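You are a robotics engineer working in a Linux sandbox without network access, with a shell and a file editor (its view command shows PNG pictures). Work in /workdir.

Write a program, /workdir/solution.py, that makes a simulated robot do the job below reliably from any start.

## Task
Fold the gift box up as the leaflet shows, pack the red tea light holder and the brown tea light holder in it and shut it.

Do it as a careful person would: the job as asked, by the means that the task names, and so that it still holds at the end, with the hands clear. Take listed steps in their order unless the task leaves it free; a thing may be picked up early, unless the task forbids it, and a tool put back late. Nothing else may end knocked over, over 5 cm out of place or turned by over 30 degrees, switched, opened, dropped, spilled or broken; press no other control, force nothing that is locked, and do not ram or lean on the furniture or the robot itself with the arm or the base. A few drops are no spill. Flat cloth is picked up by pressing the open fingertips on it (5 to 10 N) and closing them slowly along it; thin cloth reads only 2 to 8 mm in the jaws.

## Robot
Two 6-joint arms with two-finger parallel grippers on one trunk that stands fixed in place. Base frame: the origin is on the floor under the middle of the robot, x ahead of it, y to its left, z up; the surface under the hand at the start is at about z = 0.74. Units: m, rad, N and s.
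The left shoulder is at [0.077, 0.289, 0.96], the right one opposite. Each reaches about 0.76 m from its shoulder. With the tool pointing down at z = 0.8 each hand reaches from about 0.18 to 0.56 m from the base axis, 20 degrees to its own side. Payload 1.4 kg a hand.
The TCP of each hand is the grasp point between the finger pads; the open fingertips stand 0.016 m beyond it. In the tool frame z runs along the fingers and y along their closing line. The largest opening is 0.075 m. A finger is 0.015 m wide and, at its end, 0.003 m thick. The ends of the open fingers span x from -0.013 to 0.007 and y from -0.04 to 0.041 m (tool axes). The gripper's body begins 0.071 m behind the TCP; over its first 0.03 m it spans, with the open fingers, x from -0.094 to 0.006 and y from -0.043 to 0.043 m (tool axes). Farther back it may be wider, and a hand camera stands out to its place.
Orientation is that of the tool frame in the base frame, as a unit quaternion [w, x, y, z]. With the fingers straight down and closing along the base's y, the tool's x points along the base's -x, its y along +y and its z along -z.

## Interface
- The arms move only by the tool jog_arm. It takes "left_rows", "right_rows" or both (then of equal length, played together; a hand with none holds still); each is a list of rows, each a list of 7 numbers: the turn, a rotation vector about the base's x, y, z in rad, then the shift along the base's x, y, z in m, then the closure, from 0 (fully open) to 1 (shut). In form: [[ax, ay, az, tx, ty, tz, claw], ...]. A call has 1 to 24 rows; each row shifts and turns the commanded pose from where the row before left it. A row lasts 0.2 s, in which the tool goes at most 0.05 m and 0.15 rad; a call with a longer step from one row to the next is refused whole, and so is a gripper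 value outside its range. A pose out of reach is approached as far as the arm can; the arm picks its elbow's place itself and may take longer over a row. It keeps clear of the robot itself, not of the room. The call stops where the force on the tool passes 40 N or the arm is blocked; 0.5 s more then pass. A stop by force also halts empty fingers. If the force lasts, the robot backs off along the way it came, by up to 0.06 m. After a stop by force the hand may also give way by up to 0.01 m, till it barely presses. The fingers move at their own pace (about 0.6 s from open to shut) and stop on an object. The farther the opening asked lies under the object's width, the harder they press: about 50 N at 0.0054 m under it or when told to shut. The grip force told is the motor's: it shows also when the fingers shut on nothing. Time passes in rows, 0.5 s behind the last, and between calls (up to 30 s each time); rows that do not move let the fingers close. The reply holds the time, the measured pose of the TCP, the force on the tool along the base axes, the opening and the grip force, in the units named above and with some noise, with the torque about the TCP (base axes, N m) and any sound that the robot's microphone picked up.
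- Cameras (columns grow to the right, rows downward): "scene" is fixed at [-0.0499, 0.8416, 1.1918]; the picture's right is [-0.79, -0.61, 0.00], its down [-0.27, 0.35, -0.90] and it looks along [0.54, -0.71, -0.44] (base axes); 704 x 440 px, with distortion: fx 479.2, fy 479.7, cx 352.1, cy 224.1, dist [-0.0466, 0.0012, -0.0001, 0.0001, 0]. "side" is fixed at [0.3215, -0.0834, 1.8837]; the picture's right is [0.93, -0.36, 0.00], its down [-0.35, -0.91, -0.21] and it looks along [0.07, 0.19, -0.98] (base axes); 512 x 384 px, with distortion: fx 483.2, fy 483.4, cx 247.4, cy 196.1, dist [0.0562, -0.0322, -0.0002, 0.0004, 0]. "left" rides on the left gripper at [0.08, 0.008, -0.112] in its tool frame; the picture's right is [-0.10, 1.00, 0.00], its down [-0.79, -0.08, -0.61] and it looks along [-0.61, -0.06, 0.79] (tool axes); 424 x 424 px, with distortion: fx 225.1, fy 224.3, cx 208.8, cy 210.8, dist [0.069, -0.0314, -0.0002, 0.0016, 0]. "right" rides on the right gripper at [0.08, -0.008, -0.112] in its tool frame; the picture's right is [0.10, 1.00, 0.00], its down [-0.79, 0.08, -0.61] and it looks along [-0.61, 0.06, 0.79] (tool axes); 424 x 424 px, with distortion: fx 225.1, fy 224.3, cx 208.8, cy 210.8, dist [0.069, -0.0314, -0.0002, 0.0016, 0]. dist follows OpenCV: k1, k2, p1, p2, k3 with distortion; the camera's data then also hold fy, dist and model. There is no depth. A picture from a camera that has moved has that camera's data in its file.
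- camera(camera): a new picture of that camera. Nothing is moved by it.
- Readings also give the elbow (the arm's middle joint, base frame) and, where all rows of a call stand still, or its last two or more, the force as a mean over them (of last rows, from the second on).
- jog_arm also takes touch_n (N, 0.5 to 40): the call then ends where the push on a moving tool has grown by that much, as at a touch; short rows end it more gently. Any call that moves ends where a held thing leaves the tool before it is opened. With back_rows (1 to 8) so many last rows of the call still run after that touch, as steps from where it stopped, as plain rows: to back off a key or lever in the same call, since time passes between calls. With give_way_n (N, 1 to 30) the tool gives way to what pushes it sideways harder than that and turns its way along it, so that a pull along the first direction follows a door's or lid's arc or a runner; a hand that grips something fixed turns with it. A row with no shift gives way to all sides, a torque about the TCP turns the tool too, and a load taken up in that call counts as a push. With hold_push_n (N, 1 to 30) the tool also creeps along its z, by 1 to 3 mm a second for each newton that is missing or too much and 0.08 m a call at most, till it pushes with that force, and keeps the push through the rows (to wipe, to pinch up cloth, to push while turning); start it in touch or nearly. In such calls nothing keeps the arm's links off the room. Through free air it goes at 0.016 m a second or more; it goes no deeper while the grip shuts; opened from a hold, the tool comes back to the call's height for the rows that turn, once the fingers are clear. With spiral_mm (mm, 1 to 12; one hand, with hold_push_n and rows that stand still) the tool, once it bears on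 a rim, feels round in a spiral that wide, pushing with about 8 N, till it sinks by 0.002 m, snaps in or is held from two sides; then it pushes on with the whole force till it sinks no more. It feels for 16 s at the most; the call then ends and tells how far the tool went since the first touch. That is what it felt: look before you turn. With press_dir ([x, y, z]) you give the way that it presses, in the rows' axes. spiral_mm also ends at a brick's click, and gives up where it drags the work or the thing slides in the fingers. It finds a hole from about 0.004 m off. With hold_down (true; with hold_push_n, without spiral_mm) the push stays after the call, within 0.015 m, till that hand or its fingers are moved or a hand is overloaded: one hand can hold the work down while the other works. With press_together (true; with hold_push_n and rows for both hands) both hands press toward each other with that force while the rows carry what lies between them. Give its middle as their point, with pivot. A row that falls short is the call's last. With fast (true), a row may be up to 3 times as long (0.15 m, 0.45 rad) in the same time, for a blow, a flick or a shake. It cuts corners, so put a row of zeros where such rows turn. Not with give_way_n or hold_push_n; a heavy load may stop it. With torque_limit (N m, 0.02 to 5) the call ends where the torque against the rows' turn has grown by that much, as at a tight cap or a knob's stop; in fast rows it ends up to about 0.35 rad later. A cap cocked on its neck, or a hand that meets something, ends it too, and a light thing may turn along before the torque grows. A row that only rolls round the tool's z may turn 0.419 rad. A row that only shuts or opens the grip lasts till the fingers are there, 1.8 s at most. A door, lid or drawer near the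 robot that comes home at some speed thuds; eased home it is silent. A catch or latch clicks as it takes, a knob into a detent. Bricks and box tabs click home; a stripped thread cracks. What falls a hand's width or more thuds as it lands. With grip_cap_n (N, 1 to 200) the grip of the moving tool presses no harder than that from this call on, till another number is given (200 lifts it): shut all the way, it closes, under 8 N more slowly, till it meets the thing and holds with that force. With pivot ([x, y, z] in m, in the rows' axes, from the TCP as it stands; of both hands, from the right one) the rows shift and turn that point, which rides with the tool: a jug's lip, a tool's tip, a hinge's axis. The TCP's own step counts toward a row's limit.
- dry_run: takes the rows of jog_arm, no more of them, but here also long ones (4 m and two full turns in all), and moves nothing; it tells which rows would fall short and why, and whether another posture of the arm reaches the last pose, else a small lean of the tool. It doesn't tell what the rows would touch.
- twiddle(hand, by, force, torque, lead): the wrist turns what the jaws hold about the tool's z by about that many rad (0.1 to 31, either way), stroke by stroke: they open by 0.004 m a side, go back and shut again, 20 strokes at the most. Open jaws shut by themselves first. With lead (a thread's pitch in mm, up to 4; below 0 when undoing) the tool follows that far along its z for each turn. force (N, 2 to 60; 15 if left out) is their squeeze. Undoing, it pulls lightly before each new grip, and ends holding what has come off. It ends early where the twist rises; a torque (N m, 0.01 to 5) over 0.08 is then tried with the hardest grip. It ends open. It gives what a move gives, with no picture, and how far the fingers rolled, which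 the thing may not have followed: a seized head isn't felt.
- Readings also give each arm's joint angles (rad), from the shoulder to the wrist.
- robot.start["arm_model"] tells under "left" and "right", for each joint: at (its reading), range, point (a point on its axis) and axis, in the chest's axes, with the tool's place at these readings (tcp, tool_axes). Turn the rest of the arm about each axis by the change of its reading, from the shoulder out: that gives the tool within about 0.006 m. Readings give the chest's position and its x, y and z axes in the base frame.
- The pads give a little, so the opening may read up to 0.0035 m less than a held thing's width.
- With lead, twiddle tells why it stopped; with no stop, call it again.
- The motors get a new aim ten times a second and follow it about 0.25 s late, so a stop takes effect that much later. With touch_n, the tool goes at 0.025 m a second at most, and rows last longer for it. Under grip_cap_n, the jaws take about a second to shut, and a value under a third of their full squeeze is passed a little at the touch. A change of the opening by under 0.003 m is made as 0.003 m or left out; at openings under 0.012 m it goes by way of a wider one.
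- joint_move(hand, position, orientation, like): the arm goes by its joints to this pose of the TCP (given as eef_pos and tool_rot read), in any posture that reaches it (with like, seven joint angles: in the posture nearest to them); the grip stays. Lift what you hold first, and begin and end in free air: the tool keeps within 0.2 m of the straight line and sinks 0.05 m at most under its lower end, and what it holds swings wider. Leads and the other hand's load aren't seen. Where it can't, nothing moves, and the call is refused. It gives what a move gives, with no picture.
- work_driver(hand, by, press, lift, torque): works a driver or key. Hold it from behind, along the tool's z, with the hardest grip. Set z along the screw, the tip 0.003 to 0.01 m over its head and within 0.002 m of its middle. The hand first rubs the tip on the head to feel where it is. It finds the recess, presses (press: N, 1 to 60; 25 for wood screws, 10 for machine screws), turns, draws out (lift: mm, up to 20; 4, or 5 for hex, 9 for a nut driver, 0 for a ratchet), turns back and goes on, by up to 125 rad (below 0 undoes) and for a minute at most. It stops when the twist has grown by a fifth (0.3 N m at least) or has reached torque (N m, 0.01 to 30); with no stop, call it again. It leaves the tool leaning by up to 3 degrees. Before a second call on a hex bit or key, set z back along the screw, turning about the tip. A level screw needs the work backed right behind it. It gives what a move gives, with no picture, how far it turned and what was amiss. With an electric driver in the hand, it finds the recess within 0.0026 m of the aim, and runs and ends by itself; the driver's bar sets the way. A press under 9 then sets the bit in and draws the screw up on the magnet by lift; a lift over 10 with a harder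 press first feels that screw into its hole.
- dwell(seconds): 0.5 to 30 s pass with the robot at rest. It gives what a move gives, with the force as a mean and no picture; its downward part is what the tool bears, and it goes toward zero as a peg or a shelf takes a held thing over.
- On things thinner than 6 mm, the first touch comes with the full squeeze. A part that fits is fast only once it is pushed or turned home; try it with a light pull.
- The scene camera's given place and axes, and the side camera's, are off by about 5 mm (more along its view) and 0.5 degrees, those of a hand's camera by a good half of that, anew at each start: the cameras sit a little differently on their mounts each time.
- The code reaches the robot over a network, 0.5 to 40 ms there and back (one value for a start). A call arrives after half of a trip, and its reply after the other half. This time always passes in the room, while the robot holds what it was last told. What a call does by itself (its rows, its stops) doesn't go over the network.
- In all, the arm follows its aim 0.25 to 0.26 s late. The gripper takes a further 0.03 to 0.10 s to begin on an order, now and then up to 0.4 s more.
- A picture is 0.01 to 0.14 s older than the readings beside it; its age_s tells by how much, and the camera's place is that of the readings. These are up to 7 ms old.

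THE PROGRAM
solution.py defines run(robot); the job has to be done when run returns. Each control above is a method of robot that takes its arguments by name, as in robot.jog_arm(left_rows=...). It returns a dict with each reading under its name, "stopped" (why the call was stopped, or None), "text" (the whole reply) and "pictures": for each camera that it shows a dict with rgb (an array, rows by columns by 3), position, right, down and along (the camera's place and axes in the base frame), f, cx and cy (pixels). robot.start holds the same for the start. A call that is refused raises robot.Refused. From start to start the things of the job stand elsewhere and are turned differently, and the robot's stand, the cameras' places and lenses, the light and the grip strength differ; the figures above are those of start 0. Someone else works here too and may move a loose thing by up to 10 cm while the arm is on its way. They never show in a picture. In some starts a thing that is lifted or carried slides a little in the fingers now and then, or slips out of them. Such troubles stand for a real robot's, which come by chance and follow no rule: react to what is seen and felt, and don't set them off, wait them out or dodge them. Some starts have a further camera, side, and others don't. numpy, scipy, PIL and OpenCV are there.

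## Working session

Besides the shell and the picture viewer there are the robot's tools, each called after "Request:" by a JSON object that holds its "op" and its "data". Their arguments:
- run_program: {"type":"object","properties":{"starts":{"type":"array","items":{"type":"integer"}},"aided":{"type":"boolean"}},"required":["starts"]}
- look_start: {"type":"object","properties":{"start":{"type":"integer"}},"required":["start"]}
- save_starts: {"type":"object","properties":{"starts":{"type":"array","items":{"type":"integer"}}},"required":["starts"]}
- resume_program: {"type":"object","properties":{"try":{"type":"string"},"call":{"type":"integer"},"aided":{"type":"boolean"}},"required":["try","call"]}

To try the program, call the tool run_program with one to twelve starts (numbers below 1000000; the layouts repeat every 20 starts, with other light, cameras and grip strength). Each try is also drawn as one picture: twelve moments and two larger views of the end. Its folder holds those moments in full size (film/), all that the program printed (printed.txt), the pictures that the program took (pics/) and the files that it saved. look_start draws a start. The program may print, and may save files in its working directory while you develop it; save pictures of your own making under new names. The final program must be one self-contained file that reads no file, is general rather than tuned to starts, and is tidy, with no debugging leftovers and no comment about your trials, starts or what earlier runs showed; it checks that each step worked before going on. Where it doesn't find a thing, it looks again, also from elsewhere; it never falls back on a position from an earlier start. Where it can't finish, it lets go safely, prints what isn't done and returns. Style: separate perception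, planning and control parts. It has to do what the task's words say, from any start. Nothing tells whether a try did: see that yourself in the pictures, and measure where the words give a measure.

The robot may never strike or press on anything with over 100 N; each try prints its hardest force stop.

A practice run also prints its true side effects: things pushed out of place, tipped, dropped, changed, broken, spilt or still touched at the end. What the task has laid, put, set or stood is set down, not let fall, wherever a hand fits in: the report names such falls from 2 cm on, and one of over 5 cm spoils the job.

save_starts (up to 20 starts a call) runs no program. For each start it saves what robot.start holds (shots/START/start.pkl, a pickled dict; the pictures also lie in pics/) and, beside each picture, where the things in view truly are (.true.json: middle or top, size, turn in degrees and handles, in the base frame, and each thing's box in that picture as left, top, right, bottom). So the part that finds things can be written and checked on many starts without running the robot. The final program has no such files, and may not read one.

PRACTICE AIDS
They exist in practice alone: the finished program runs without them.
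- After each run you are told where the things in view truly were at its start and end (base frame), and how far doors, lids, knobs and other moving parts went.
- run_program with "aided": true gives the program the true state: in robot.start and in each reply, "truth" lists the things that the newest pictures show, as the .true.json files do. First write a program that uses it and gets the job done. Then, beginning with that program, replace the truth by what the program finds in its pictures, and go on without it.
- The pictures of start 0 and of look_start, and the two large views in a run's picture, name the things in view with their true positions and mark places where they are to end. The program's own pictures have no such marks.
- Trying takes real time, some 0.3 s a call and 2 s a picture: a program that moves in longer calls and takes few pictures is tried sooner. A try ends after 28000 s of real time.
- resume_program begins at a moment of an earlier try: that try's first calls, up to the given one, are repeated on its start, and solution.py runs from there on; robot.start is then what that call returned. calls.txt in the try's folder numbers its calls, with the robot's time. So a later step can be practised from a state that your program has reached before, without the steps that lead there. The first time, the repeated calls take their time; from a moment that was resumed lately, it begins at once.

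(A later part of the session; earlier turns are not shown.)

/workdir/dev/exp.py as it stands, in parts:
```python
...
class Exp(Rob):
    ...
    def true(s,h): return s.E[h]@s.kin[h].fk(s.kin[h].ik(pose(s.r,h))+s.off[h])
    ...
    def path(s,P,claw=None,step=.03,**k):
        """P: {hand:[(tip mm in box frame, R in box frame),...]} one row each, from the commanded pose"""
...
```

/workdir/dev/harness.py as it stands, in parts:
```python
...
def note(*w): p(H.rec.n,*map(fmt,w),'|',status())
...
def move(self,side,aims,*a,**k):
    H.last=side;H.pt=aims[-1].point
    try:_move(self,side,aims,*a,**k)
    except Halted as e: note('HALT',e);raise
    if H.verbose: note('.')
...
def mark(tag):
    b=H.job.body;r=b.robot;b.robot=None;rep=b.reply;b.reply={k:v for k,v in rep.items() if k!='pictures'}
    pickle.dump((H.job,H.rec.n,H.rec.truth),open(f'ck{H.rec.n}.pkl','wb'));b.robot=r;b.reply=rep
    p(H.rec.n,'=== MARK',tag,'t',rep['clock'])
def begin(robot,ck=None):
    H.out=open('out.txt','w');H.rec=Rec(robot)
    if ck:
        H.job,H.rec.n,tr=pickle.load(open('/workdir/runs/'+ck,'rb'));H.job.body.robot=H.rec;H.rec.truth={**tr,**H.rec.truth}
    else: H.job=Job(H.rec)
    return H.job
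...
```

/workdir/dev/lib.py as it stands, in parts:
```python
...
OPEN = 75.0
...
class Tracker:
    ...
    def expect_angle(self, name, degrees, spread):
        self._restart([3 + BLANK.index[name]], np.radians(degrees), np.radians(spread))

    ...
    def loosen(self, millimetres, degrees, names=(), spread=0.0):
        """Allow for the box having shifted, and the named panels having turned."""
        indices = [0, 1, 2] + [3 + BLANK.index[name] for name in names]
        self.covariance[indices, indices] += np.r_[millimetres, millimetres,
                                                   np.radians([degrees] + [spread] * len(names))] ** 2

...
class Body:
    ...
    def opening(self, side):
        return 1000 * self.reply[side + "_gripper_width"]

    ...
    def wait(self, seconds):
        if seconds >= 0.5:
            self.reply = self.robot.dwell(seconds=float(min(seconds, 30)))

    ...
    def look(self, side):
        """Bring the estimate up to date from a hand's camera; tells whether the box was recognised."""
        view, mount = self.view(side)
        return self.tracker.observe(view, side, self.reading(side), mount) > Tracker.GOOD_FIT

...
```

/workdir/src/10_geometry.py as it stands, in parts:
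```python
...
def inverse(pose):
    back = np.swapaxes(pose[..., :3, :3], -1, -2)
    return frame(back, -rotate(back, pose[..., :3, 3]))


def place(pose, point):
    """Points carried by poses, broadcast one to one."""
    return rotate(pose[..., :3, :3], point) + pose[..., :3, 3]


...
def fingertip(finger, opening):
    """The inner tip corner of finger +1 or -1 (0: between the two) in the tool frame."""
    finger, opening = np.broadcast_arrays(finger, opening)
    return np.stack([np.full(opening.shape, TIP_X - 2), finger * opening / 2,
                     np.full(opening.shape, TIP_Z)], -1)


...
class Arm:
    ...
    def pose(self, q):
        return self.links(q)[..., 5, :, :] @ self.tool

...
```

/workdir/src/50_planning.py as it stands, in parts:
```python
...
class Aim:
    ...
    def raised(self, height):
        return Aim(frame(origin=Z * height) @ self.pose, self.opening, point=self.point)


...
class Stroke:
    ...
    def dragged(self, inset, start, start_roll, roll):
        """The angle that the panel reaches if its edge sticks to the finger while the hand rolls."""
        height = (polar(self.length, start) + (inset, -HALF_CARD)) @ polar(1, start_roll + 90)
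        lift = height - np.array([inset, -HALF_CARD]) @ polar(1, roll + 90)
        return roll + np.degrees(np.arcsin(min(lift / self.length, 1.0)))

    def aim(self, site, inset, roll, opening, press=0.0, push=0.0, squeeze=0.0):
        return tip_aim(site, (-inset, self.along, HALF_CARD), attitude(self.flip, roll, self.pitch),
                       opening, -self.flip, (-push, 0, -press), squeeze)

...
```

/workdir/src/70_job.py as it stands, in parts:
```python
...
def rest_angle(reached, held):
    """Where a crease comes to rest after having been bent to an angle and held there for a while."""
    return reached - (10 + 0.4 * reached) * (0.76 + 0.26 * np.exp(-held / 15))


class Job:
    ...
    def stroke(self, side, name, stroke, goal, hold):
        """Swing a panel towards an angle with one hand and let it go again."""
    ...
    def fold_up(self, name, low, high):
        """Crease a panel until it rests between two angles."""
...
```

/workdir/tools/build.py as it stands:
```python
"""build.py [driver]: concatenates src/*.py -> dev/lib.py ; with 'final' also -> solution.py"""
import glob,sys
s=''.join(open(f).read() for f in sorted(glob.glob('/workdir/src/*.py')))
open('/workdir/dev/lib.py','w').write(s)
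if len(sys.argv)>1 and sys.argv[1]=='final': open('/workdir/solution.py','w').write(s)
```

```bash
cd /workdir; cat src/50_planning.py src/60_control.py src/70_job.py; cat dev/harness.py solution.py
```

```text
# ======================================================================================
# Planning
# ======================================================================================

@dataclass
class Aim:
    """A pose of a hand, its opening, and the force that it exerts at a point of the tool."""

    pose: np.ndarray
    opening: float
    force: np.ndarray = field(default_factory=lambda: np.zeros(3))
    point: np.ndarray = field(default_factory=lambda: fingertip(0, 0.0))

    def moved(self, motion):
        return Aim(motion @ self.pose, self.opening, rotate(motion[:3, :3], self.force), self.point)

    def raised(self, height):
        return Aim(frame(origin=Z * height) @ self.pose, self.opening, point=self.point)


def attitude(flip, roll=0.0, pitch=0.0):
    """Fingers down and closing along x, finger `flip` towards +x.

    Roll lifts that finger by turning about y; pitch leans the hand about its closing line.
    """
    return spin(-Y, roll) @ np.c_[flip * Y, flip * X, -Z] @ spin(Y, pitch)


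def tip_aim(site, at, rotation, opening, finger=0, force=(0, 0, 0), squeeze=0.0):
    """The aim that puts a fingertip at a point; point, rotation and force are in the site's frame."""
    point = fingertip(finger, opening)
    point[0] = 4.0 if rotation[2, 0] < 0.05 else -3.0
    local = Aim(frame(rotation, at - rotate(rotation, point)), max(opening - squeeze, 0.0),
                np.array(force, float), point)
    return local.moved(site)


def body_clearance(centres):
    """Clearance from the robot's own base plate, as its guard reckons it."""
    beyond = np.stack([centres[..., 0] - 168, np.maximum(784 - centres[..., 2], centres[..., 2] - 877)], -1)
    distance = np.linalg.norm(np.maximum(beyond, 0), axis=-1) + np.minimum(beyond.max(-1), 0)
    return (distance - SPHERE_RADII).min(-1) + 16


def arm_clearance(centres, others):
    """Clearance between two arms, as the robot's guard reckons it."""
    distance = np.linalg.norm(centres[..., :, None, :] - others[..., None, :, :], axis=-1)
    return (distance - SPHERE_RADII[:, None] - SPHERE_RADII).min((-1, -2)) + 16


class Planner:
    """Rates aims by how much room the arm has there: 1 is ample, 0 just touches a limit."""

    def __init__(self, tracker, room):
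        self.tracker, self.room = tracker, room

    def joints(self, side, aims, motions=np.eye(4)):
        """True and commanded joint angles for the aims, carried along by each of the motions."""
        motions = motions[..., None, :, :]
        poses = motions @ np.array([aim.pose for aim in aims])
        forces = rotate(motions[..., :3, :3], [aim.force for aim in aims])
        true, reading = self.tracker.joints_for(side, poses)
        return true, reading + self.tracker.arms[side].lead(true, place(poses, [aim.point for aim in aims]), forces)

    def room_at(self, side, true, commanded, openings):
        arm = self.tracker.arms[side]
        room = np.minimum(arm.margin(commanded), arm.margin(true)) / 0.12
        fit = room > 0
        openings = np.broadcast_to(openings, room.shape)[fit]
        guard = body_clearance(arm.spheres(commanded[fit], openings)) / 20
        things = (self.room.clearance(arm.spheres(true[fit], openings)) - SPHERE_RADII).min(-1) / 15
        room[fit] = np.minimum(room[fit], np.minimum(guard, things))
        return np.minimum(room, 1.0)

    def card_room(self, aims, touched=()):
        """Room between the hand and the table or the raised panels that it is not to touch."""
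        points = place(self.tracker.panel_poses()[BLANK.face_panel], BLANK.face_point)
        points = points[(points[:, 2] > TABLE + 8) & ~np.isin(BLANK.face_panel, [BLANK.index[n] for n in touched])]
        centres = np.array([carry(aim.pose, hand_spheres(aim.opening)) for aim in aims])
        radii = SPHERE_RADII[:centres.shape[1]]
        room = (centres[..., 2] - radii - TABLE)[:, radii > 10].min()
        if len(points):
            room = min(room, (cKDTree(points).query(centres)[0] - radii).min())
        return min((room + 2) / 8, 1.0)

    def merits(self, side, options, motions=np.eye(4)):
        """For each motion of the box and each option, the least room along its aims."""
        aims = [aim for option in options for aim in option.aims]
        room = self.room_at(side, *self.joints(side, aims, motions), [aim.opening for aim in aims])
        starts = np.cumsum([0] + [len(option.aims) for option in options[:-1]])
        room = np.minimum(np.minimum.reduceat(room, starts, -1), [option.room for option in options])
        return np.where(room > 0.15, room - [option.cost for option in options], -np.inf)

    def choose(self, options, sides=SIDES):
        """The best hand and option, with the merit of that choice."""
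        merits = np.array([self.merits(side, options) for side in sides])
        i, k = np.unravel_index(merits.argmax(), merits.shape)
        return sides[i], options[k], merits[i, k]

    def route(self, side, reading, aim, opening, others):
        """Aims that lead through free air from the present joint readings to the aim."""
        arm, start = self.tracker.arms[side], self.tracker.hand_pose(side, reading)
        best, best_room = None, -np.inf
        for height in (0, 60, 100, 140, 180):
            poses = [start, aim.pose]
            if height:
                poses[1:1] = [frame(origin=Z * max(TABLE + height - p[2, 3], 0)) @ p for p in poses]
            corners = self.tracker.joints_for(side, np.array(poses))[1]
            if np.isnan(corners).any():
                continue
            path = np.concatenate([np.linspace(a, b, 2 + int(abs(b - a).max() / 0.06))[1:]
                                   for a, b in zip(corners, corners[1:])])
            aims = [Aim(pose, opening) for pose in self.tracker.hand_pose(side, path)]
            true = path + self.tracker.state[Tracker.OFFSETS[side]]
            room = min(self.room_at(side, true, path, opening).min(), self.card_room(aims),
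                       arm_clearance(arm.spheres(path, opening), others).min() / 20)
            if room > best_room + 0.05:
                best, best_room = aims, room
            if room > 0.9:
                break
        return best, best_room


@dataclass
class Option:
    """One way of doing a step: the choices made, its key aims, and how it is rated."""

    choice: object
    aims: list
    cost: float = 0.0
    room: float = 1.0


@dataclass
class Stroke:
    """One hand folds a panel: the inner finger pins its parent down while the outer one swings it up.

    Points are in the crease's frame.  The hand rolls about the inner fingertip, which stands
    `inset` inside the crease.
    """

    length: float
    flip: int
    pitch: float
    along: float
    roll: float

    PRESS = 22.0

    def inset(self, angle):
        return min(67 - polar(self.length, angle)[0], 48.0)

    def gap(self, inset, roll, angle):
        """The opening at which the outer finger holds the panel at this angle, and the lever it has."""
        radii = np.linspace(0, self.length, 97)
        face = np.outer(radii, polar(1, angle)) + polar(HALF_CARD, angle - 90) + (inset, -HALF_CARD)
        across = np.where(face @ polar(1, roll + 90) >= -3.0 * (angle < 90), face @ polar(1, roll), -np.inf)
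        return across.max(), radii[across.argmax()]

    def dragged(self, inset, start, start_roll, roll):
        """The angle that the panel reaches if its edge sticks to the finger while the hand rolls."""
        height = (polar(self.length, start) + (inset, -HALF_CARD)) @ polar(1, start_roll + 90)
        lift = height - np.array([inset, -HALF_CARD]) @ polar(1, roll + 90)
        return roll + np.degrees(np.arcsin(min(lift / self.length, 1.0)))

    def aim(self, site, inset, roll, opening, press=0.0, push=0.0, squeeze=0.0):
        return tip_aim(site, (-inset, self.along, HALF_CARD), attitude(self.flip, roll, self.pitch),
                       opening, -self.flip, (-push, 0, -press), squeeze)

    def key_aims(self, site):
        first = self.inset(0)
        return [self.aim(site, first, -3, OPEN).raised(55), self.aim(site, first, -3, OPEN, self.PRESS, 2),
                self.aim(site, first, self.roll, 55, self.PRESS, 2), self.aim(site, 45, self.roll, 60, self.PRESS, 2),
                self.aim(site, 45, self.roll, 25, self.PRESS, 2)]


STROKES = {"side": (47.9, (0, -25, 25, -50, 50)), "wing": (39.7, (0, -15, 15)),
           "flap": (39.3, (0, -30, 30)), "wall top": (52.0, (0, -15, 15, -74, 74))}


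def stroke_options(planner, name):
    length, places = next(value for key, value in STROKES.items() if name.endswith(key))
    site = BLANK.crease_frame(planner.tracker.panel_poses(), name)
    touched = [n for n, moved in zip(BLANK.names, BLANK.moved_by[:, BLANK.index[name]]) if moved]
    options = []
    for flip, pitch, along, roll in product((1, -1), (0, -12, 12, -24, 24), places, (38, 32)):
        stroke = Stroke(length, flip, pitch, along, roll)
        aims = stroke.key_aims(site)
        cost = abs(pitch) / 100 + abs(along) / 400 + (38 - roll) / 30
        options.append(Option(stroke, aims, cost, planner.card_room(aims, touched)))
    return options


# ======================================================================================
# Control
# ======================================================================================

class Halted(Exception):
    """The robot stopped a move or could not follow it."""


class Body:
    """Moves the arms to aims and takes pictures, keeping the tracker in step."""

    def __init__(self, robot):
        self.robot, self.reply = robot, robot.start
        self.arms = {side: Arm(robot.start["arm_model"][side], robot.start["chest position"]) for side in SIDES}
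        self.tracker = Tracker(self.arms)
        self.planner = Planner(self.tracker, None)
        self.command = {side: self.read_pose(side) for side in SIDES}
        self.wanted_opening = {side: OPEN for side in SIDES}
        self.mount_shifts = {side: [] for side in SIDES}

    def read_pose(self, side):
        w, x, y, z = self.reply[side + "_tool_rot"]
        return frame(Rotation.from_quat([x, y, z, w]).as_matrix(), 1000 * np.array(self.reply[side + "_eef_pos"]))

    def reading(self, side):
        """The joint angles as read, less what the links give under the present load."""
        q, aimed = self.arms[side].solve(np.array([self.read_pose(side), self.command[side]]))
        if np.isnan(q).any():
            return np.array(self.reply[side + "_joint angles"])[Arm.JOINTS]
        return q - Arm.FLEX * np.nan_to_num(aimed - q)

    def opening(self, side):
        return 1000 * self.reply[side + "_gripper_width"]

    def pose(self, side):
        return self.tracker.hand_pose(side, self.reading(side))

    def here(self, side):
        return Aim(self.pose(side), self.wanted_opening[side])

    def force(self, side, point):
        """The force that a point of the tool exerts, judged by how far the joints trail their aim."""
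        arm, q = self.arms[side], self.reading(side)
        torque = Arm.STIFFNESS * (arm.solve(self.command[side]) - q) / (1 + Arm.FLEX)
        weight = 1 / np.array([0.4, 0.7, 0.5, 0.06, 0.06, 0.08])
        leverage = arm.leverage(q, place(arm.pose(q), point))
        return np.linalg.lstsq(leverage * weight[:, None], np.nan_to_num(torque) * weight, rcond=None)[0]

    def _rows(self, side, aims, step):
        rows, commanded = [], self.planner.joints(side, aims)[1]
        if np.isnan(commanded).any():
            raise Halted("an aim is out of reach")
        for aim, goal in zip(aims, self.arms[side].pose(commanded)):
            swing = rotation_vector(goal[:3, :3] @ self.command[side][:3, :3].T)
            shift = goal[:3, 3] - self.command[side][:3, 3]
            count = int(max(np.linalg.norm(swing) / 0.14, np.linalg.norm(shift) / step)) + 1
            for opening in np.linspace(self.wanted_opening[side], aim.opening, count + 1)[1:]:
                rows.append([*swing / count, *shift / count / 1000, np.clip(1 - opening / OPEN, 0, 1)])
            self.command[side], self.wanted_opening[side] = goal, aim.opening
        return np.array(rows).tolist()

    def move(self, side, aims, step=8.0, grip=None):
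        """Go through the aims, by at most `step` a row, with the grip limited to `grip` newtons."""
        rows = self._rows(side, aims, step)
        options = {} if grip is None else {"grip_cap_n": grip}
        for first in range(0, len(rows), 24):
            self.reply = self.robot.jog_arm(**{side + "_rows": rows[first:first + 24]}, **options)
            trouble = self.reply["stopped"] or next((v for k, v in self.reply.items() if "reach" in k), None)
            if trouble:
                self.command[side] = self.read_pose(side)
                raise Halted(trouble)

    def travel(self, side, aim):
        """Go through free air to an aim."""
        other = SIDES[side == "left"]
        others = self.arms[other].spheres(self.reading(other), self.opening(other))
        route, room = self.planner.route(side, self.reading(side), aim, aim.opening, others)
        if room < -0.5:
            raise Halted("no free way")
        self.move(side, route, 45.0)

    def wait(self, seconds):
        if seconds >= 0.5:
            self.reply = self.robot.dwell(seconds=float(min(seconds, 30)))

    def view(self, side):
        """A new picture from a hand's camera, with the camera's place on the hand."""
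        view = View(self.robot.camera(camera=side)["pictures"][side])
        mount, shifts = inverse(self.read_pose(side)) @ view.pose, self.mount_shifts[side]
        if self.opening(side) > OPEN - 0.5 and len(shifts) < 7 and self.pose(side)[2, 3] > TABLE + 50:
            shifts += [shift for shift in [mount_shift(view, mount)] if shift is not None]
        if shifts:
            mount = frame(origin=np.median(shifts, 0)) @ mount
        view.pose = self.pose(side) @ mount
        view.hide_own_hand(mount, self.opening(side))
        other = SIDES[side == "left"]
        true = self.reading(other) + self.tracker.state[Tracker.OFFSETS[other]]
        view.hide_spheres(self.arms[other].spheres(true, self.opening(other)), SPHERE_RADII)
        return view, mount

    def look(self, side):
        """Bring the estimate up to date from a hand's camera; tells whether the box was recognised."""
        view, mount = self.view(side)
        return self.tracker.observe(view, side, self.reading(side), mount) > Tracker.GOOD_FIT

    def park(self, side):
        way = 1 if side == "left" else -1
        self.travel(side, tip_aim(np.eye(4), (235, way * 520, 925), spin(Z, way * 55 + 90) @ attitude(1), OPEN))


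# ======================================================================================
# The job
# ======================================================================================

def rest_angle(reached, held):
    """Where a crease comes to rest after having been bent to an angle and held there for a while."""
    return reached - (10 + 0.4 * reached) * (0.76 + 0.26 * np.exp(-held / 15))


class Job:
    def __init__(self, robot):
        self.body = Body(robot)
        self.tracker, self.planner = self.body.tracker, self.body.planner

    def site(self, name):
        return BLANK.crease_frame(self.tracker.panel_poses(), name)

    def stroke(self, side, name, stroke, goal, hold):
        """Swing a panel towards an angle with one hand and let it go again."""
        body, site, start = self.body, self.site(name), self.tracker.angle(name)
        inset, first_roll = stroke.inset(start), -3.0 if start < 8 else 0.0
        touch = stroke.aim(site, inset, first_roll, OPEN, 3)
        body.move(side, [touch.raised(10)], 20)
        body.move(side, [touch], 5)
        body.move(side, [stroke.aim(site, inset, first_roll, OPEN, stroke.PRESS)], 9)
        gap = stroke.gap(inset, first_roll, start)[0]
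        body.move(side, [stroke.aim(site, inset, first_roll, gap, stroke.PRESS, 2, 6)], grip=13)
        inset = -place(inverse(site) @ body.pose(side), fingertip(-stroke.flip, body.opening(side)))[0]
        note("grip", inset, gap, body.opening(side))
        aims, angle = [], start
        for roll in np.linspace(first_roll, stroke.roll, 9)[1:]:
            angle = min(stroke.dragged(inset, start, first_roll, roll), goal)
            aims.append(stroke.aim(site, inset, roll, stroke.gap(inset, roll, angle)[0], stroke.PRESS, 2,
                                   6 if angle < goal - 15 else 1))
        for further in np.arange(goal, angle, -8)[::-1] if angle > stroke.roll + 45 else ():
            gap, lever = stroke.gap(inset, stroke.roll, further)
            if lever > 24:
                angle = further
                aims.append(stroke.aim(site, inset, stroke.roll, gap, stroke.PRESS, 2, 1))
        body.move(side, aims, 12)
        note("top", angle, aims[-1].opening)
        held = hold if angle > goal - 1 else 0
        body.wait(held)
        note("held")
        body.move(side, [stroke.aim(site, inset, stroke.roll * 0.7, min(body.opening(side) + 25, OPEN), 15),
                         stroke.aim(site, inset, 0, OPEN, 8)], 12)
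        body.move(side, [stroke.aim(site, inset, 0, OPEN).raised(35)], 15)
        self.tracker.expect_angle(name, max(rest_angle(angle, held), start), 10)
        self.tracker.loosen(3, 1)
        body.look(side)
        note("rest", rest_angle(angle, held))
        return angle

    def fold_up(self, name, low, high):
        """Crease a panel until it rests between two angles."""
        side, option, merit = self.planner.choose(stroke_options(self.planner, name))
        note(name, side, option.choice, merit)
        self.body.park(SIDES[side == "left"])
        self.body.travel(side, option.aims[0])
        self.body.look(side)
        hold = 20
        goal = brentq(lambda a: rest_angle(a, hold) - (low + high) / 2, 0, 200)
        for _ in range(7):
            reached = self.stroke(side, name, option.choice, goal, hold)
            if self.tracker.angle(name) >= low:
                break
            if reached > goal - 1:
                goal += ((low + high) / 2 - self.tracker.angle(name)) / 0.7
        self.body.move(side, [self.body.here(side).raised(35)], 20)
"""dev wrapper: logs calls, truth, overlays; checkpoints for resume"""
import pickle,time,traceback,os,sys
from viz import *
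import lib
np.set_printoptions(precision=1,suppress=True,linewidth=200)
class Rec:
    def __init__(s,robot,n=0):
        s.robot=robot;s.start=robot.start;s.Refused=robot.Refused;s.n=n;s.truth={};s.box=None;s.extra=[];s.seen(robot.start)
    def seen(s,r):
        s.truth.update(tangles(r.get('truth')))
        for t in r.get('truth') or []:
            if t['name']=='gift box': s.box=(round(t['centre'][0]*1000),round(t['centre'][1]*1000),round(t['centre'][2]*1000)-741,t['yaw'],t['tilt'])
        std={'stopped','text','clock','truth','pictures','chest position','chest axes','taken','arm_model'}
        s.extra+=[(s.n,k,v) for k,v in r.items() if k not in std and not k.startswith(('left_','right_')) and 'joints allow' not in k]
    def __getattr__(s,name):
        f=getattr(s.robot,name)
        def g(**k):
            s.n+=1;r=f(**k);s.seen(r);return r
        return g
class H:
    job=None;rec=None;out=None;last='left';looks=[];verbose=False
def p(*a): print(*a,file=H.out,flush=True)
def fmt(a): return f'{a:.1f}' if isinstance(a,(float,np.floating)) else str(a.round(1)) if isinstance(a,np.ndarray) else str(a)
def status():
    b=H.job.body;s=H.last;T=b.tracker;pt=getattr(H,'pt',fingertip(0,0.))
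    M=inverse(T.box)@b.pose(s);F=T.box[:3,:3].T@b.force(s,pt);ex=H.rec.extra;H.rec.extra=[]
    return f"{s[0]} {fmt(place(M,pt))} F{F.round().astype(int)} w{b.opening(s):.0f} | "+' '.join(f'{SH[k]}{v:.0f}' for k,v in H.rec.truth.items() if abs(v)>1.5 and (H.watch is None or SH[k] in H.watch))+(f' {ex}' if ex else '')
H.watch=None
def note(*w): p(H.rec.n,*map(fmt,w),'|',status())
lib.note=note
_move=Body.move
def move(self,side,aims,*a,**k):
    H.last=side;H.pt=aims[-1].point
    try:_move(self,side,aims,*a,**k)
    except Halted as e: note('HALT',e);raise
    if H.verbose: note('.')
Body.move=move
_obs=Tracker.observe
def observe(self,view,side,reading,mount):
    before=pickle.dumps((self.state,self.covariance));h0=inverse(self.box)@self.hand_pose(side,reading);a0=self.state[self.ANGLES].copy();vague=[n for n in BLANK.names if self.doubt(n)>2]
    q=_obs(self,view,side,reading,mount);h1=inverse(self.box)@self.hand_pose(side,reading);H.last=side
    cv2.imwrite(f'look{H.rec.n:03d}.jpg',overlay(view,self.panel_poses()))
    H.looks.append((H.rec.n,side,view.data,view.usable,reading,mount,before,dict(H.rec.truth),H.rec.box))
    tr=H.rec.truth
    p(H.rec.n,'  look',side[0],f'q{q:.2f} jump',(h1[:3,3]-h0[:3,3]).round().astype(int),' '.join(f'{SH[n]}{self.angle(n):.0f}~{self.doubt(n):.0f}({tr.get(n,np.nan):.0f})' for n in BLANK.names[1:] if n in vague or abs(self.angle(n)-tr.get(n,self.angle(n)))>3),'box',self.state[:2].round().astype(int),f'{np.degrees(self.state[2]):.0f}',H.rec.box)
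    return q
Tracker.observe=observe
def mark(tag):
    b=H.job.body;r=b.robot;b.robot=None;rep=b.reply;b.reply={k:v for k,v in rep.items() if k!='pictures'}
    pickle.dump((H.job,H.rec.n,H.rec.truth),open(f'ck{H.rec.n}.pkl','wb'));b.robot=r;b.reply=rep
    p(H.rec.n,'=== MARK',tag,'t',rep['clock'])
def begin(robot,ck=None):
    H.out=open('out.txt','w');H.rec=Rec(robot)
    if ck:
        H.job,H.rec.n,tr=pickle.load(open('/workdir/runs/'+ck,'rb'));H.job.body.robot=H.rec;H.rec.truth={**tr,**H.rec.truth}
    else: H.job=Job(H.rec)
    return H.job
def guarded(f):
    def run(robot):
        t=time.time()
        try: f(robot)
        except BaseException: p(traceback.format_exc()[-1500:])
        p('wall',round(time.time()-t),'clock',H.job.body.reply['clock'],'n',H.rec.n)
        pickle.dump(H.looks,open('looks.pkl','wb'))
    return run
def cheat(job,front,back):
    x,y,_,yaw,_=H.rec.box;job.tracker.expect_box(frame(spin(Z,yaw),(x,y,0)),3,1);job.planner.room=Room(front,back)
def snap(cam='scene'): 
    r=H.rec.camera(camera=cam);cv2.imwrite(f'snap{H.rec.n:03d}.jpg',r['pictures'][cam]['rgb'][...,::-1])
import sys; sys.path.insert(0,'/workdir/dev')
from harness import *
import harness
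@guarded
def run(robot):
    j=begin(robot,'023_start15/ck6.pkl');b=j.body;s='left';arm=b.arms[s]
    mv=Body.move
    def move(self,side,aims,step=8.,grip=None):
        if len(aims)>4 and aims[0].force[2]<-10:
            for a in aims:
                mv(self,side,[a],step);A,B=b.command[side],b.read_pose(side);M=inverse(b.tracker.box)@b.pose(side)
                note('roll',np.degrees(np.arcsin(abs(M[2,1]))),'wc',a.opening,'g',b.reply[side+'_grasp_force'],np.linalg.norm(A[:3,3]-B[:3,3]).round(),(100*(b.arms[side].solve(A)-b.arms[side].solve(B))).round(),b.reply[side+'_wrist_force'])
        else: mv(self,side,aims,step,grip)
    Body.move=move
    j.fold_up('far side',84,90);mark('far')
    j.fold_up('near side',84,90);mark('near')
```

View /workdir/start0/pics/000_scene.png

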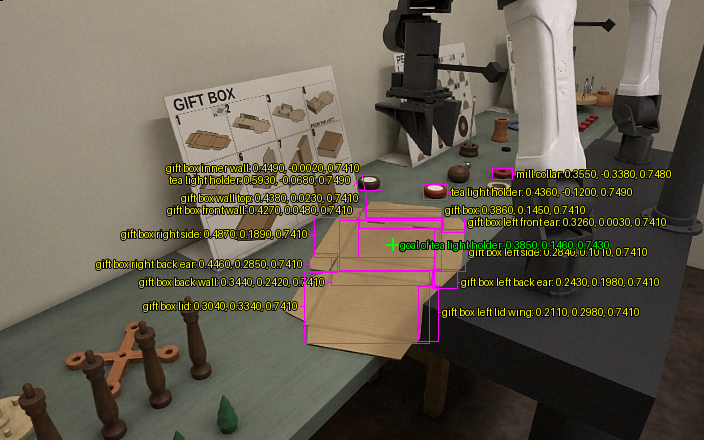

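```bash
cd /workdir; cat tools/r; cat runs/028_start15/out.txt; cat dev/viz.py; ls view | head -50; cat shots/15/pics/*scene*.true.json | head -c 3000
```

```text
#!/bin/bash
/workdir/tools/o $1 | sed 's/\[([0-9]*, .stops.*//' | cut -c1-${2:-230}
6 far side left Stroke(length=47.9, flip=1, pitch=-12, along=0, roll=38) 0.9 | l [-115.1  510.2  180.4] F[0 0 2] w75 | 
10   look l q0.89 jump [-13   0  -4]  box [374  11] 3 (368, 16, 0, 3.0, 0)
14 grip 16.2 67.1 65.0 | l [69.2  2.1  1.8] F[ -2   1 -23] w65 | 
15 roll 1.1 wc 58.0 g 10.7 88.0 [ 1. 12.  8. -2.  1.  1.] [7.0, -2.3, 21.8] | l [68.3  1.6  0.4] F[ -2   1 -22] w65 | R5
16 roll 6.0 wc 57.7 g 8.5 95.0 [ 1. 12.  8.  2. -0.  2.] [7.1, -1.8, 21.7] | l [68.3  1.7  0.5] F[ -1   1 -22] w64 | R11
17 roll 11.2 wc 57.2 g 10.9 104.0 [ 2. 13.  7.  7. -2.  3.] [4.6, -1.5, 22.9] | l [68.3  1.9  0.2] F[ -2   2 -21] w63 | R18
18 roll 16.3 wc 56.5 g 9.0 114.0 [ 1. 13.  9. 10. -5.  3.] [3.9, -0.6, 21.9] | l [69.   2.2  0.7] F[ -1   1 -22] w61 | R25
19 roll 21.8 wc 55.7 g 8.3 124.0 [ 1. 13.  9. 13. -8.  4.] [2.9, 0.8, 21.4] | l [70.1  2.4  0.8] F[ -2   1 -21] w59 | R31
20 roll 27.6 wc 54.7 g 6.6 134.0 [  1.  13.   8.  18. -11.   5.] [2.3, -0.2, 20.8] | l [72.5  1.7  0.7] F[ -3   1 -20] w56 | R37
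21 HALT stopped in row 1 (left hand): the arm was blocked (hand on something outside); the commanded pose is now the measured one | l [78.4  1.9 -1.2] F[0 0 0] w53 | R16 [(21, 'stops so far', 1), (21, 'stopped in row 1 (left hand)', 'the arm was blocked (hand on something outside); the commanded pose is now the measured one')]
Traceback (most recent call last):
  File "/workdir/dev/harness.py", line 61, in run
    try: f(robot)
         ~^^^^^^^
  File "solution.py", line 15, in run
    j.fold_up('far side',84,90);mark('far')
    ~~~~~~~~~^^^^^^^^^^^^^^^^^^
  File "/workdir/dev/lib.py", line 1053, in fold_up
    reached = self.stroke(side, name, option.choice, goal, hold)
  File "/workdir/dev/lib.py", line 1029, in stroke
    body.move(side, aims, 12)
    ~~~~~~~~~^^^^^^^^^^^^^^^^
  File "solution.py", line 11, in move
    mv(self,side,[a],step);A,B=b.command[side],b.read_pose(side);M=inverse(b.tracker.box)@b.pose(side)
    ~~^^^^^^^^^^^^^^^^^^^^
  File "/workdir/dev/harness.py", line 34, in move
    try:_move(self,side,aims,*a,**k)
        ~~~~~^^^^^^^^^^^^^^^^^^^^^^^
  File "/workdir/dev/lib.py", line 950, in move
    raise Halted(trouble)
lib.Halted: stopped in row 1 (left hand): the arm was blocked (hand on something outside); the commanded pose is now the measured one

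wall 12 clock 37.2 n 21
from lib import *
import lib
TN={'left side':'near side','right side':'far side','left front ear':'near front ear','right front ear':'far front ear','left back ear':'near back ear','right back ear':'far back ear','front wall':'front wall','wall top':'wall top','inner wall':'inner wall','back wall':'back wall','lid':'lid','left lid wing':'near wing','right lid wing':'far wing','lid flap':'flap'}
SH=dict(zip(TN.values(),'L R LF RF LB RB F T I B D LW RW P'.split()))
def tangles(tr): return {TN[t['name'][9:]]:t['now'] for t in tr or [] if t['name'][9:] in TN}
def overlay(view,poses,z=2,mask=True):
    im=view.rgb.copy()
    if mask: im[view.usable==0]=im[view.usable==0]*.6+(0,0,60)
    im=cv2.resize(im.astype(np.uint8)[...,::-1],None,fx=z,fy=z,interpolation=cv2.INTER_CUBIC).copy()
    e=Edges(view,poses);f,_=e.match(2.)
    for p,k,o in zip(e.pixel,e.kind,f):
        c=[(0,255,0),(255,255,0),(255,0,255),(255,128,0),(0,255,255)][k] if o else (0,0,255)
        cv2.circle(im,tuple(int(x) for x in (p+.5)*z),1,c,-1)
    return im
def tile(ims,cols,path='/workdir/view/a.png'):
    h=max(i.shape[0] for i in ims);w=max(i.shape[1] for i in ims);ims=[cv2.copyMakeBorder(i,0,h-i.shape[0],0,w-i.shape[1],0) for i in ims]
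    ims+=[ims[0]*0]*(-len(ims)%cols);cv2.imwrite(path,np.vstack([np.hstack(ims[i:i+cols]) for i in range(0,len(ims),cols)]))
a.png
mosaic.png
scenes.png
sides.png
{"time_s": 0.0, "things": [{"name": "gift box", "centre": [0.368, 0.016, 0.741], "size": [0.173, 0.163, 0.003], "yaw": 3.0, "tilt": 0, "foot_top_z": [0.74, 0.743], "box": [319, 272, 420, 302]}, {"name": "tea light holder", "centre": [0.296, -0.259, 0.749], "size": [0.057, 0.057, 0.019], "yaw": -158.0, "tilt": 0, "foot_top_z": [0.74, 0.759], "box": [364, 318, 397, 340]}, {"name": "gift box inside", "top": [0.368, 0.017, 0.743], "size": [0.146, 0.126], "yaw": 3.0}, {"name": "tea light holder", "centre": [0.489, -0.215, 0.749], "size": [0.057, 0.057, 0.019], "yaw": 74.0, "tilt": 0, "foot_top_z": [0.74, 0.759], "box": [454, 299, 486, 318]}, {"name": "gift box left side", "centre": [0.257, 0.009, 0.741], "moves": "turns", "axis": [-0.06, 1.0, 0.0], "pivot": [0.282, 0.011, 0.741], "now": 0.0, "shut_open": [90.0, 0.0], "box": [310, 280, 342, 302]}, {"name": "gift box inner wall", "centre": [0.377, -0.144, 0.741], "handles": [[0.378, -0.16, 0.741]], "moves": "turns", "axis": [-1.0, -0.06, 0.0], "pivot": [0.376, -0.121, 0.741], "now": 0.0, "shut_open": [90.0, 0.0], "box": [354, 298, 442, 317]}, {"name": "maple band", "centre": [0.325, -0.393, 0.746], "size": [0.057, 0.057, 0.012], "yaw": -90.0, "tilt": 0, "foot_top_z": [0.74, 0.752], "box": [411, 348, 450, 370]}, {"name": "gift box left back ear", "centre": [0.252, 0.114, 0.741], "handles": [[0.26, 0.135, 0.741]], "moves": "turns", "axis": [1.0, 0.06, 0.0], "pivot": [0.252, 0.087, 0.741], "now": 0.0, "shut_open": [90.0, 0.0], "box": [305, 274, 316, 281]}, {"name": "mill head", "centre": [0.435, -0.393, 0.759], "size": [0.057, 0.057, 0.038], "yaw": -90.0, "tilt": 0, "foot_top_z":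 [0.74, 0.778], "box": [477, 327, 515, 359]}, {"name": "gift box wall top", "centre": [0.376, -0.117, 0.741], "moves": "turns", "axis": [-1.0, -0.06, 0.0], "pivot": [0.375, -0.114, 0.741], "now": -0.0, "shut_open": [90.0, 0.0], "box": [353, 297, 431, 309]}, {"name": "gift box left front ear", "centre": [0.264, -0.098, 0.741], "handles": [[0.275, -0.12, 0.741]], "moves": "turns", "axis": [-1.0, -0.06, 0.0], "pivot": [0.261, -0.069, 0.741], "now": -0.0, "shut_open": [90.0, 0.0], "box": [328, 300, 351, 312]}, {"name": "gift box back wall", "centre": [0.362, 0.121, 0.741], "moves": "turns", "axis": [1.0, 0.06, 0.0], "pivot": [0.363, 0.097, 0.741], "now": -0.0, "shut_open": [90.0, 0.0], "box": [311, 267, 388, 280]}, {"name": "gift box front wall", "centre": [0.374, -0.09, 0.741], "moves": "turns", "axis": [-1.0, -0.06, 0.0], "pivot": [0.373, -0.066, 0.741], "now": -0.0, "shut_open": [90.0, 0.0], "box": [343, 291, 432, 308]}, {"name": "gift box left lid wing", "centre": [0.256, 0.219, 0.741], "handles": [[0.241, 0.229, 0.741]], "moves": "turns", "axis": [-0.06, 1.0, 0.0], "pivot": [0.274, 0.217, 0.741], "now": 0.0, "shut_open": [90.0, 0.0], "box": [291, 261, 312, 275]}, {"name": "mill collar", "centre": [0.355, -0.488, 0.748], "size": [0.051, 0.051, 0.016], "yaw": -90.0, "tilt": 0, "foot_top_z": [0.74, 0.756], "box": [462, 368, 502, 393]
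```

```bash
cd /workdir; python3 - <<'E'
import re
s=open('src/70_job.py').read()
a=s.index('    def stroke(self');b=s.index('    def fold_up')
s=s[:a]+'''    def stroke(self, side, name, stroke, goal, hold):
        """Swing a panel towards an angle with one hand and let it go again."""
        body, site, start = self.body, self.site(name), self.tracker.angle(name)
        flat = start < 8
        inset, first_roll, last_roll = stroke.inset(start), -3.0 * flat, 27.0 if flat else stroke.roll
        press, angle, held = stroke.PRESS if flat else stroke.PRESS - 5, start, 0
        touch = stroke.aim(site, inset, first_roll, OPEN, 3)
        body.move(side, [touch.raised(10)], 20)
        try:
            body.move(side, [touch], 5)
            body.move(side, [stroke.aim(site, inset, first_roll, OPEN, press)], 9)
            gap = stroke.gap(inset, first_roll, start)[0]
            body.move(side, [stroke.aim(site, inset, first_roll, gap, press, 3, 6)], grip=12 if flat else 10)
            inset = -place(inverse(site) @ body.pose(side), fingertip(-stroke.flip, body.opening(side)))[0]
            note("grip", inset, gap, body.opening(side))
            aims = []
            for roll in np.linspace(first_roll, last_roll, 9)[1:]:
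                angle = min(stroke.dragged(inset, start, first_roll, roll), goal)
                aims.append(stroke.aim(site, inset, roll, stroke.gap(inset, roll, angle)[0], press, 3,
                                       6 if angle < goal - 15 else 1))
            for further in np.arange(goal, angle, -8)[::-1] if angle > last_roll + 45 else ():
                gap, lever = stroke.gap(inset, last_roll, further)
                if lever > 24:
                    angle = further
                    aims.append(stroke.aim(site, inset, last_roll, gap, press, 3, 1))
            body.move(side, aims, 12)
            note("top", angle, aims[-1].opening)
            held = hold if angle > goal - 1 else 0
            body.wait(held)
            note("held")
            body.move(side, [stroke.aim(site, inset, last_roll * 0.7, min(body.opening(side) + 25, OPEN), 12),
                             stroke.aim(site, inset, 0, OPEN, 8)], 12)
        except Halted:
            angle = min(angle, goal - 10)
        body.move(side, [stroke.aim(site, inset, 0, OPEN).raised(35)], 15)
        self.tracker.expect_angle(name, max(rest_angle(angle, held), start), 10)
        self.tracker.loosen(3, 1)
        body.look(side)
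        note("rest", rest_angle(angle, held))
        return angle

'''+s[b:]
open('src/70_job.py','w').write(s)
s=open('src/50_planning.py').read()
s=s.replace('PRESS = 22.0','PRESS = 19.0')
open('src/50_planning.py','w').write(s)
E
python3 tools/build.py; cat > solution.py <<'E'
import sys; sys.path.insert(0,'/workdir/dev')
from harness import *
@guarded
def run(robot):
    j=begin(robot,'023_start15/ck6.pkl');b=j.body
    j.fold_up('far side',84,90);mark('far')
    j.fold_up('near side',84,90);mark('near')
E
python3 - <<'E'
import json,glob
for s in range(20):
    d=json.load(open(glob.glob(f'/workdir/shots/{s}/pics/*scene*.true.json')[0]))['things']
    b=[t for t in d if t['name']=='gift box'][0]
    print(s,[round(1000*x) for x in b['centre'][:2]],b['yaw'],[[round(1000*x) for x in t['centre'][:2]] for t in d if t['name']=='tea light holder'],[(t['name'][:6],*[round(1000*x) for x in t['centre'][:2]]) for t in d if not t['name'].startswith(('gift','tea')) and 'centre' in t and abs(t['centre'][1]-b['centre'][1])<.48],len(glob.glob(f'/workdir/shots/{s}/pics/*side*.png')))
E
```

```text
0 [386, 145] 23.0 [[436, -120], [593, -68]] [] 1
1 [297, 160] 23.0 [[224, -110], [432, -137]] [('mill h', 335, -293)] 1
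2 [336, 161] -8.0 [[250, -86], [476, -152]] [] 1
3 [308, -83] -3.0 [[494, -187], [284, -315]] [('maple ', 275, -393), ('mill h', 385, -393), ('mill c', 305, -488)] 1
4 [270, 182] 11.0 [[357, -89], [524, -117]] [('mill h', 335, -243), ('maple ', 225, -243)] 1
5 [285, 52] 20.0 [[197, -238], [354, -233]] [('pyrami', 290, 442), ('pyrami', 290, 502), ('turned', 195, 477), ('top cr', 392, 492), ('mill h', 335, -393)] 1
6 [379, 205] 19.0 [[348, -36], [361, -128]] [('maple ', 325, -243)] 1
7 [270, 169] 1.0 [[193, -68], [313, -106]] [('mill h', 335, -243), ('maple ', 225, -243)] 1
8 [249, 188] -7.0 [[288, -94], [373, 3]] [('mill c', 255, -288), ('mill k', 355, -288)] 1
9 [334, 186] -8.0 [[246, -50], [456, -96]] [('mill h', 385, -243)] 1
10 [280, 261] 2.0 [[249, -44], [464, -34]] [('mill h', 335, -193)] 1
11 [389, 175] 4.0 [[292, -126], [441, -125]] [('maple ', 325, -243), ('mill h', 435, -243)] 1
12 [321, -36] -5.0 [[281, -300], [558, -246]] [('maple ', 275, -393), ('mill h', 385, -393)] 1
13 [236, 131] 2.0 [[283, -149], [451, -105]] [('mill h', 335, -243), ('maple ', 225, -243)] 1
14 [378, 92] -14.0 [[598, -157], [385, -173]] [('maple ', 325, -293), ('mill h', 435, -293)] 1
15 [368, 16] 3.0 [[296, -259], [489, -215]] [('maple ', 325, -393), ('mill h', 435, -393)] 1
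16 [411, -18] 19.0 [[388, -309], [286, -263]] [('pyrami', 390, 442), ('maple ', 325, -393), ('mill h', 435, -393)] 1
17 [377, -7] 18.0 [[337, -318], [532, -251]] [('maple ', 325, -393)] 1
18 [334, 97] 33.0 [[339, -146], [245, -201]] [('mill h', 385, -343)] 1
19 [346, 27] 5.0 [[383, -224], [497, -266]] [('maple ', 275, -343), ('mill h', 385, -343)] 1
```

Request:
{"op": "resume_program", "data": {"try": "023_start15", "call": 6, "aided": true}}

```text
start 15: the program ran to its end; ended at 125 s after 80 calls; force stops 1, the hardest at 44 N; side effects: none; picture: runs/029_start15/film.png
truly, at the start (base frame, m): gift box middle [0.368, 0.016, 0.741], turned 3.0 degrees; tea light holder middle [0.296, -0.259, 0.749], turned -158.0 degrees; gift box inside top [0.368, 0.017, 0.743], turned 3.0 degrees; tea light holder middle [0.489, -0.215, 0.749], turned 74.0 degrees; gift box left side middle [0.257, 0.009, 0.741], turned to 0.0 degrees (shut 90.0, open 0.0); gift box inner wall middle [0.377, -0.144, 0.741], turned to 0.0 degrees (shut 90.0, open 0.0); maple band middle [0.325, -0.393, 0.746], turned -90.0 degrees; gift box left back ear middle [0.252, 0.114, 0.741], turned to 0.0 degrees (shut 90.0, open 0.0); mill head middle [0.435, -0.393, 0.759], turned -90.0 degrees; gift box wall top middle [0.376, -0.117, 0.741], turned to -0.0 degrees (shut 90.0, open 0.0); gift box left front ear middle [0.264, -0.098, 0.741], turned to -0.0 degrees (shut 90.0, open 0.0); gift box back wall middle [0.362, 0.121, 0.741], turned to -0.0 degrees (shut 90.0, open 0.0); gift box front wall middle [0.374, -0.09, 0.741], turned to -0.0 degrees (shut 90.0, open 0.0); gift box left lid wing middle [0.256, 0.219, 0.741], turned to 0.0 degrees (shut 90.0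, open 0.0); mill collar middle [0.355, -0.488, 0.748], turned -90.0 degrees; gift box right front ear middle [0.484, -0.085, 0.741], turned to -0.0 degrees (shut 90.0, open 0.0)
truly, at the end (base frame, m): gift box middle [0.347, 0.017, 0.741], turned 1.0 degrees; tea light holder middle [0.296, -0.259, 0.749], turned -158.0 degrees; gift box inside top [0.347, 0.018, 0.743], turned 1.0 degrees; tea light holder middle [0.489, -0.215, 0.749], turned 74.0 degrees; gift box left back ear middle [0.238, 0.12, 0.752], turned to 0.5 degrees (shut 90.0, open 0.0); gift box left side middle [0.239, 0.015, 0.752], turned to 26.0 degrees (shut 90.0, open 0.0); gift box back wall middle [0.346, 0.122, 0.742], turned to 0.2 degrees (shut 90.0, open 0.0); gift box left lid wing middle [0.244, 0.224, 0.742], turned to 0.1 degrees (shut 90.0, open 0.0); gift box left front ear middle [0.241, -0.093, 0.752], turned to 0.1 degrees (shut 90.0, open 0.0); gift box lid middle [0.344, 0.223, 0.742], turned to -0.3 degrees (shut 90.0, open 0.0); gift box front wall middle [0.349, -0.089, 0.742], turned to 0.1 degrees (shut 90.0, open 0.0); mill collar middle [0.355, -0.488, 0.748], turned -90.0 degrees; gift box right back ear middle [0.446, 0.123, 0.761], turned to 0.2 degrees (shut 90.0, open 0.0); gift box wall top middle [0.35, -0.117, 0.742], turned to -0.0 degrees (shut 90.0, open 0.0); gift box right side middle [0.448, 0.018, 0.761], turned to 53.6 degrees (shut 90.0, open 0.0); maple band middle [0.325, -0.393, 0.746], turned -90.0 degrees
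truly, parts that move: gift box left side turns from 90 (shut) to 0 (open) degrees: 0 at the start, 0 to 58.2 on the way, 26 at the end; gift box inner wall turns from 90 (shut) to 0 (open) degrees: 0 at the start, 0 to 0 on the way, -0 at the end; gift box left back ear turns from 90 (shut) to 0 (open) degrees: 0 at the start, 0 to 0.5 on the way, 0.5 at the end; gift box wall top turns from 90 (shut) to 0 (open) degrees: -0 at the start, -0 to -0 on the way, -0 at the end; gift box left front ear turns from 90 (shut) to 0 (open) degrees: -0 at the start, -0 to 0.2 on the way, 0.1 at the end; gift box back wall turns from 90 (shut) to 0 (open) degrees: -0 at the start, -0 to 0.3 on the way, 0.2 at the end; gift box front wall turns from 90 (shut) to 0 (open) degrees: -0 at the start, -0 to 0.1 on the way, 0.1 at the end; gift box left lid wing turns from 90 (shut) to 0 (open) degrees: 0 at the start, 0 to 0.1 on the way, 0.1 at the end
```

```bash
cd /workdir; tools/r
```

```text
/workdir/runs/029_start15
6 far side left Stroke(length=47.9, flip=1, pitch=-12, along=0, roll=38) 0.9 | l [-115.1  510.2  180.4] F[0 0 2] w75 | 
10   look l q0.89 jump [-13  -1  -4]  box [374  11] 3 (368, 16, 0, 3.0, 0)
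14 grip 16.0 67.1 63.3 | l [68.6 -1.1  1.4] F[ -3   1 -19] w63 | 
15 top 39.6 54.7 | l [71.6  1.1  0. ] F[ -3   1 -17] w56 | R36
15 held | l [71.6  1.1  0. ] F[ -3   1 -17] w56 | R36
18   look l q0.90 jump [-2  0  0] R10~2(12) box [379  10] 3 (370, 16, 0, 3.0, 0)
18 rest 13.3 | l [66.   2.4 27.6] F[0 0 1] w75 | R12
22 grip 19.3 67.3 63.4 | l [65.3  1.5 -0.1] F[ -3   1 -14] w63 | R13
23 top 62.4 52.5 | l [68.5  3.  -0.5] F[ -5   1 -12] w52 | R19
23 held | l [68.5  3.  -0.5] F[ -5   1 -12] w52 | R19
26   look l q0.91 jump [1 2 0] R18~2(19) box [380   9] 2 (367, 16, 0, 3.0, 0)
26 rest 26.8 | l [67.1  3.6 31.4] F[0 0 0] w75 | R19
30 grip 20.2 67.5 61.4 | l [63.3  2.5  0.4] F[ -3   1 -14] w61 | R20
31 top 72.6 49.3 | l [69.   3.3  0.5] F[ -4   1 -12] w50 | R65
31 held | l [69.   3.3  0.5] F[ -4   1 -12] w50 | R65
34   look l q0.91 jump [3 3 2] R29~1(29) box [378   6] 2 (367, 16, 0, 3.0, 0)
34 rest 32.8 | l [68.4  3.8 34.7] F[0 0 1] w75 | R29
38 grip 24.3 67.7 63.6 | l [60.2  0.7  2.4] F[ -3   1 -15] w64 | R30
39 HALT stopped in row 13 (left hand): the arm was blocked; the commanded pose is now the measured one | l [75.   1.2  7.1] F[0 0 0] w20 | R102 
41   look l q0.78 jump [ 0 -3  1] R84~1(54) box [377   9] 1 (346, 16, 0, 1.0, 0)
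41 rest 64.7 | l [50.9  0.4 35.3] F[2 0 1] w74 | R54 
42 === MARK far t 71.3
42 near side left Stroke(length=47.9, flip=-1, pitch=0, along=-50, roll=32) 0.7 | l [74.1  6.1 54.5] F[2 0 4] w74 | R54 
45   look l q0.70 jump [22  2 -1] R84~1(54) box [369   6] 1 (346, 16, 0, 1.0, 0)
48 HALT row 2 (row 2: the arm would meet the robot's body; short by 0.009 m and 0.035 rad) | l [-79.7  54.9  -0.6] F[0 0 0] w74 | R54 
50   look l q0.63 jump [ 0 -1  2] L3~4(1) R84~1(54) box [360   6] 1 (346, 16, 0, 1.0, 0)
50 rest -10.2 | l [-78.6  54.2  14.5] F[-1 -1 11] w74 | R54 
53 HALT row 2 (row 2: the arm would meet the robot's body; short by 0.007 m and 0.017 rad) | l [-76.3  51.5   0.1] F[0 0 0] w74 | R54 
55   look l q0.57 jump [ 0 -1  0] L2~3(0) R84~1(54) box [357   7] 1 (346, 16, 0, 1.0, 0)
55 rest -8.1 | l [-82.5  60.3   0.1] F[-2 -3 20] w74 | R54 
58 HALT stopped in row 5 (left hand): the force on the tool passed its limit at 44 N (the readings are from after the stop); the commanded pose is now the measured one | l [-80.6  64.5   3.5] F[0 0 0] w74 | R54 
60   look l q0.56 jump [-1  1 -1] L3~4(1) R84~1(54) box [357   6] 1 (347, 16, 0, 1.0, 0)
60 rest -9.1 | l [-71.9  47.8  25.2] F[-1  0  6] w74 | R54 
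63 HALT row 3 (row 3: the arm would meet the robot's body; short by 0.005 m and 0.017 rad) | l [-72.5  46.7  -1. ] F[0 0 0] w74 | R54 
65   look l q0.64 jump [ 2 -2  1] L2~4(0) R84~1(54) box [356   7] 1 (346, 17, 0, 1.0, 0)
65 rest -8.2 | l [-86.2  57.4   5.2] F[-1 -2 18] w74 | R54 
67 HALT row 3 (row 3: the arm would meet the robot's body; short by 0.004 m and 0.0 rad) | l [-82.5  54.2  -0.5] F[0 0 0] w74 | R54 
69   look l q0.59 jump [-2  0  0] L3~4(0) R84~1(54) box [357   6] 1 (346, 17, 0, 1.0, 0)
69 rest -8.9 | l [-75.4  56.9  10.3] F[-3 -2 15] w74 | R54 
73 grip 14.5 67.0 63.0 | l [-70.   53.8  -0.9] F[  3   1 -19] w63 | R54 
74 top 41.3 53.0 | l [-74.2  54.7   3.6] F[  3   1 -20] w58 | L41 R54 
74 held | l [-74.2  54.7   3.6] F[  3   1 -20] w58 | L41 R54
77   look l q0.73 jump [ 1  0 -1] L17~4(16) R84~1(54) box [357   6] 1 (347, 17, 0, 1.0, 0)
77 rest 14.2 | l [-76.1  55.8  10. ] F[-4 -2 16] w75 | L16 R54 
81 grip 15.1 67.4 60.7 | l [-68.1  53.    0.5] F[  3   1 -15] w61 | L16 R54 
82 top 59.0 49.3 | l [-75.3  55.9   1.6] F[  3   1 -15] w50 | L58 R54 
82 held | l [-75.3  55.9   1.6] F[  3   1 -15] w50 | L58 R54
85   look l q0.85 jump [-2  1  0] L25~2(26) R84~1(54) box [358   5] 1 (347, 17, 0, 1.0, 0)
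85 rest 24.7 | l [-76.8  55.6  10.5] F[-4 -2 15] w75 | L26 R54 
86 === MARK near t 124.7
wall 69 clock 124.7 n 86
```

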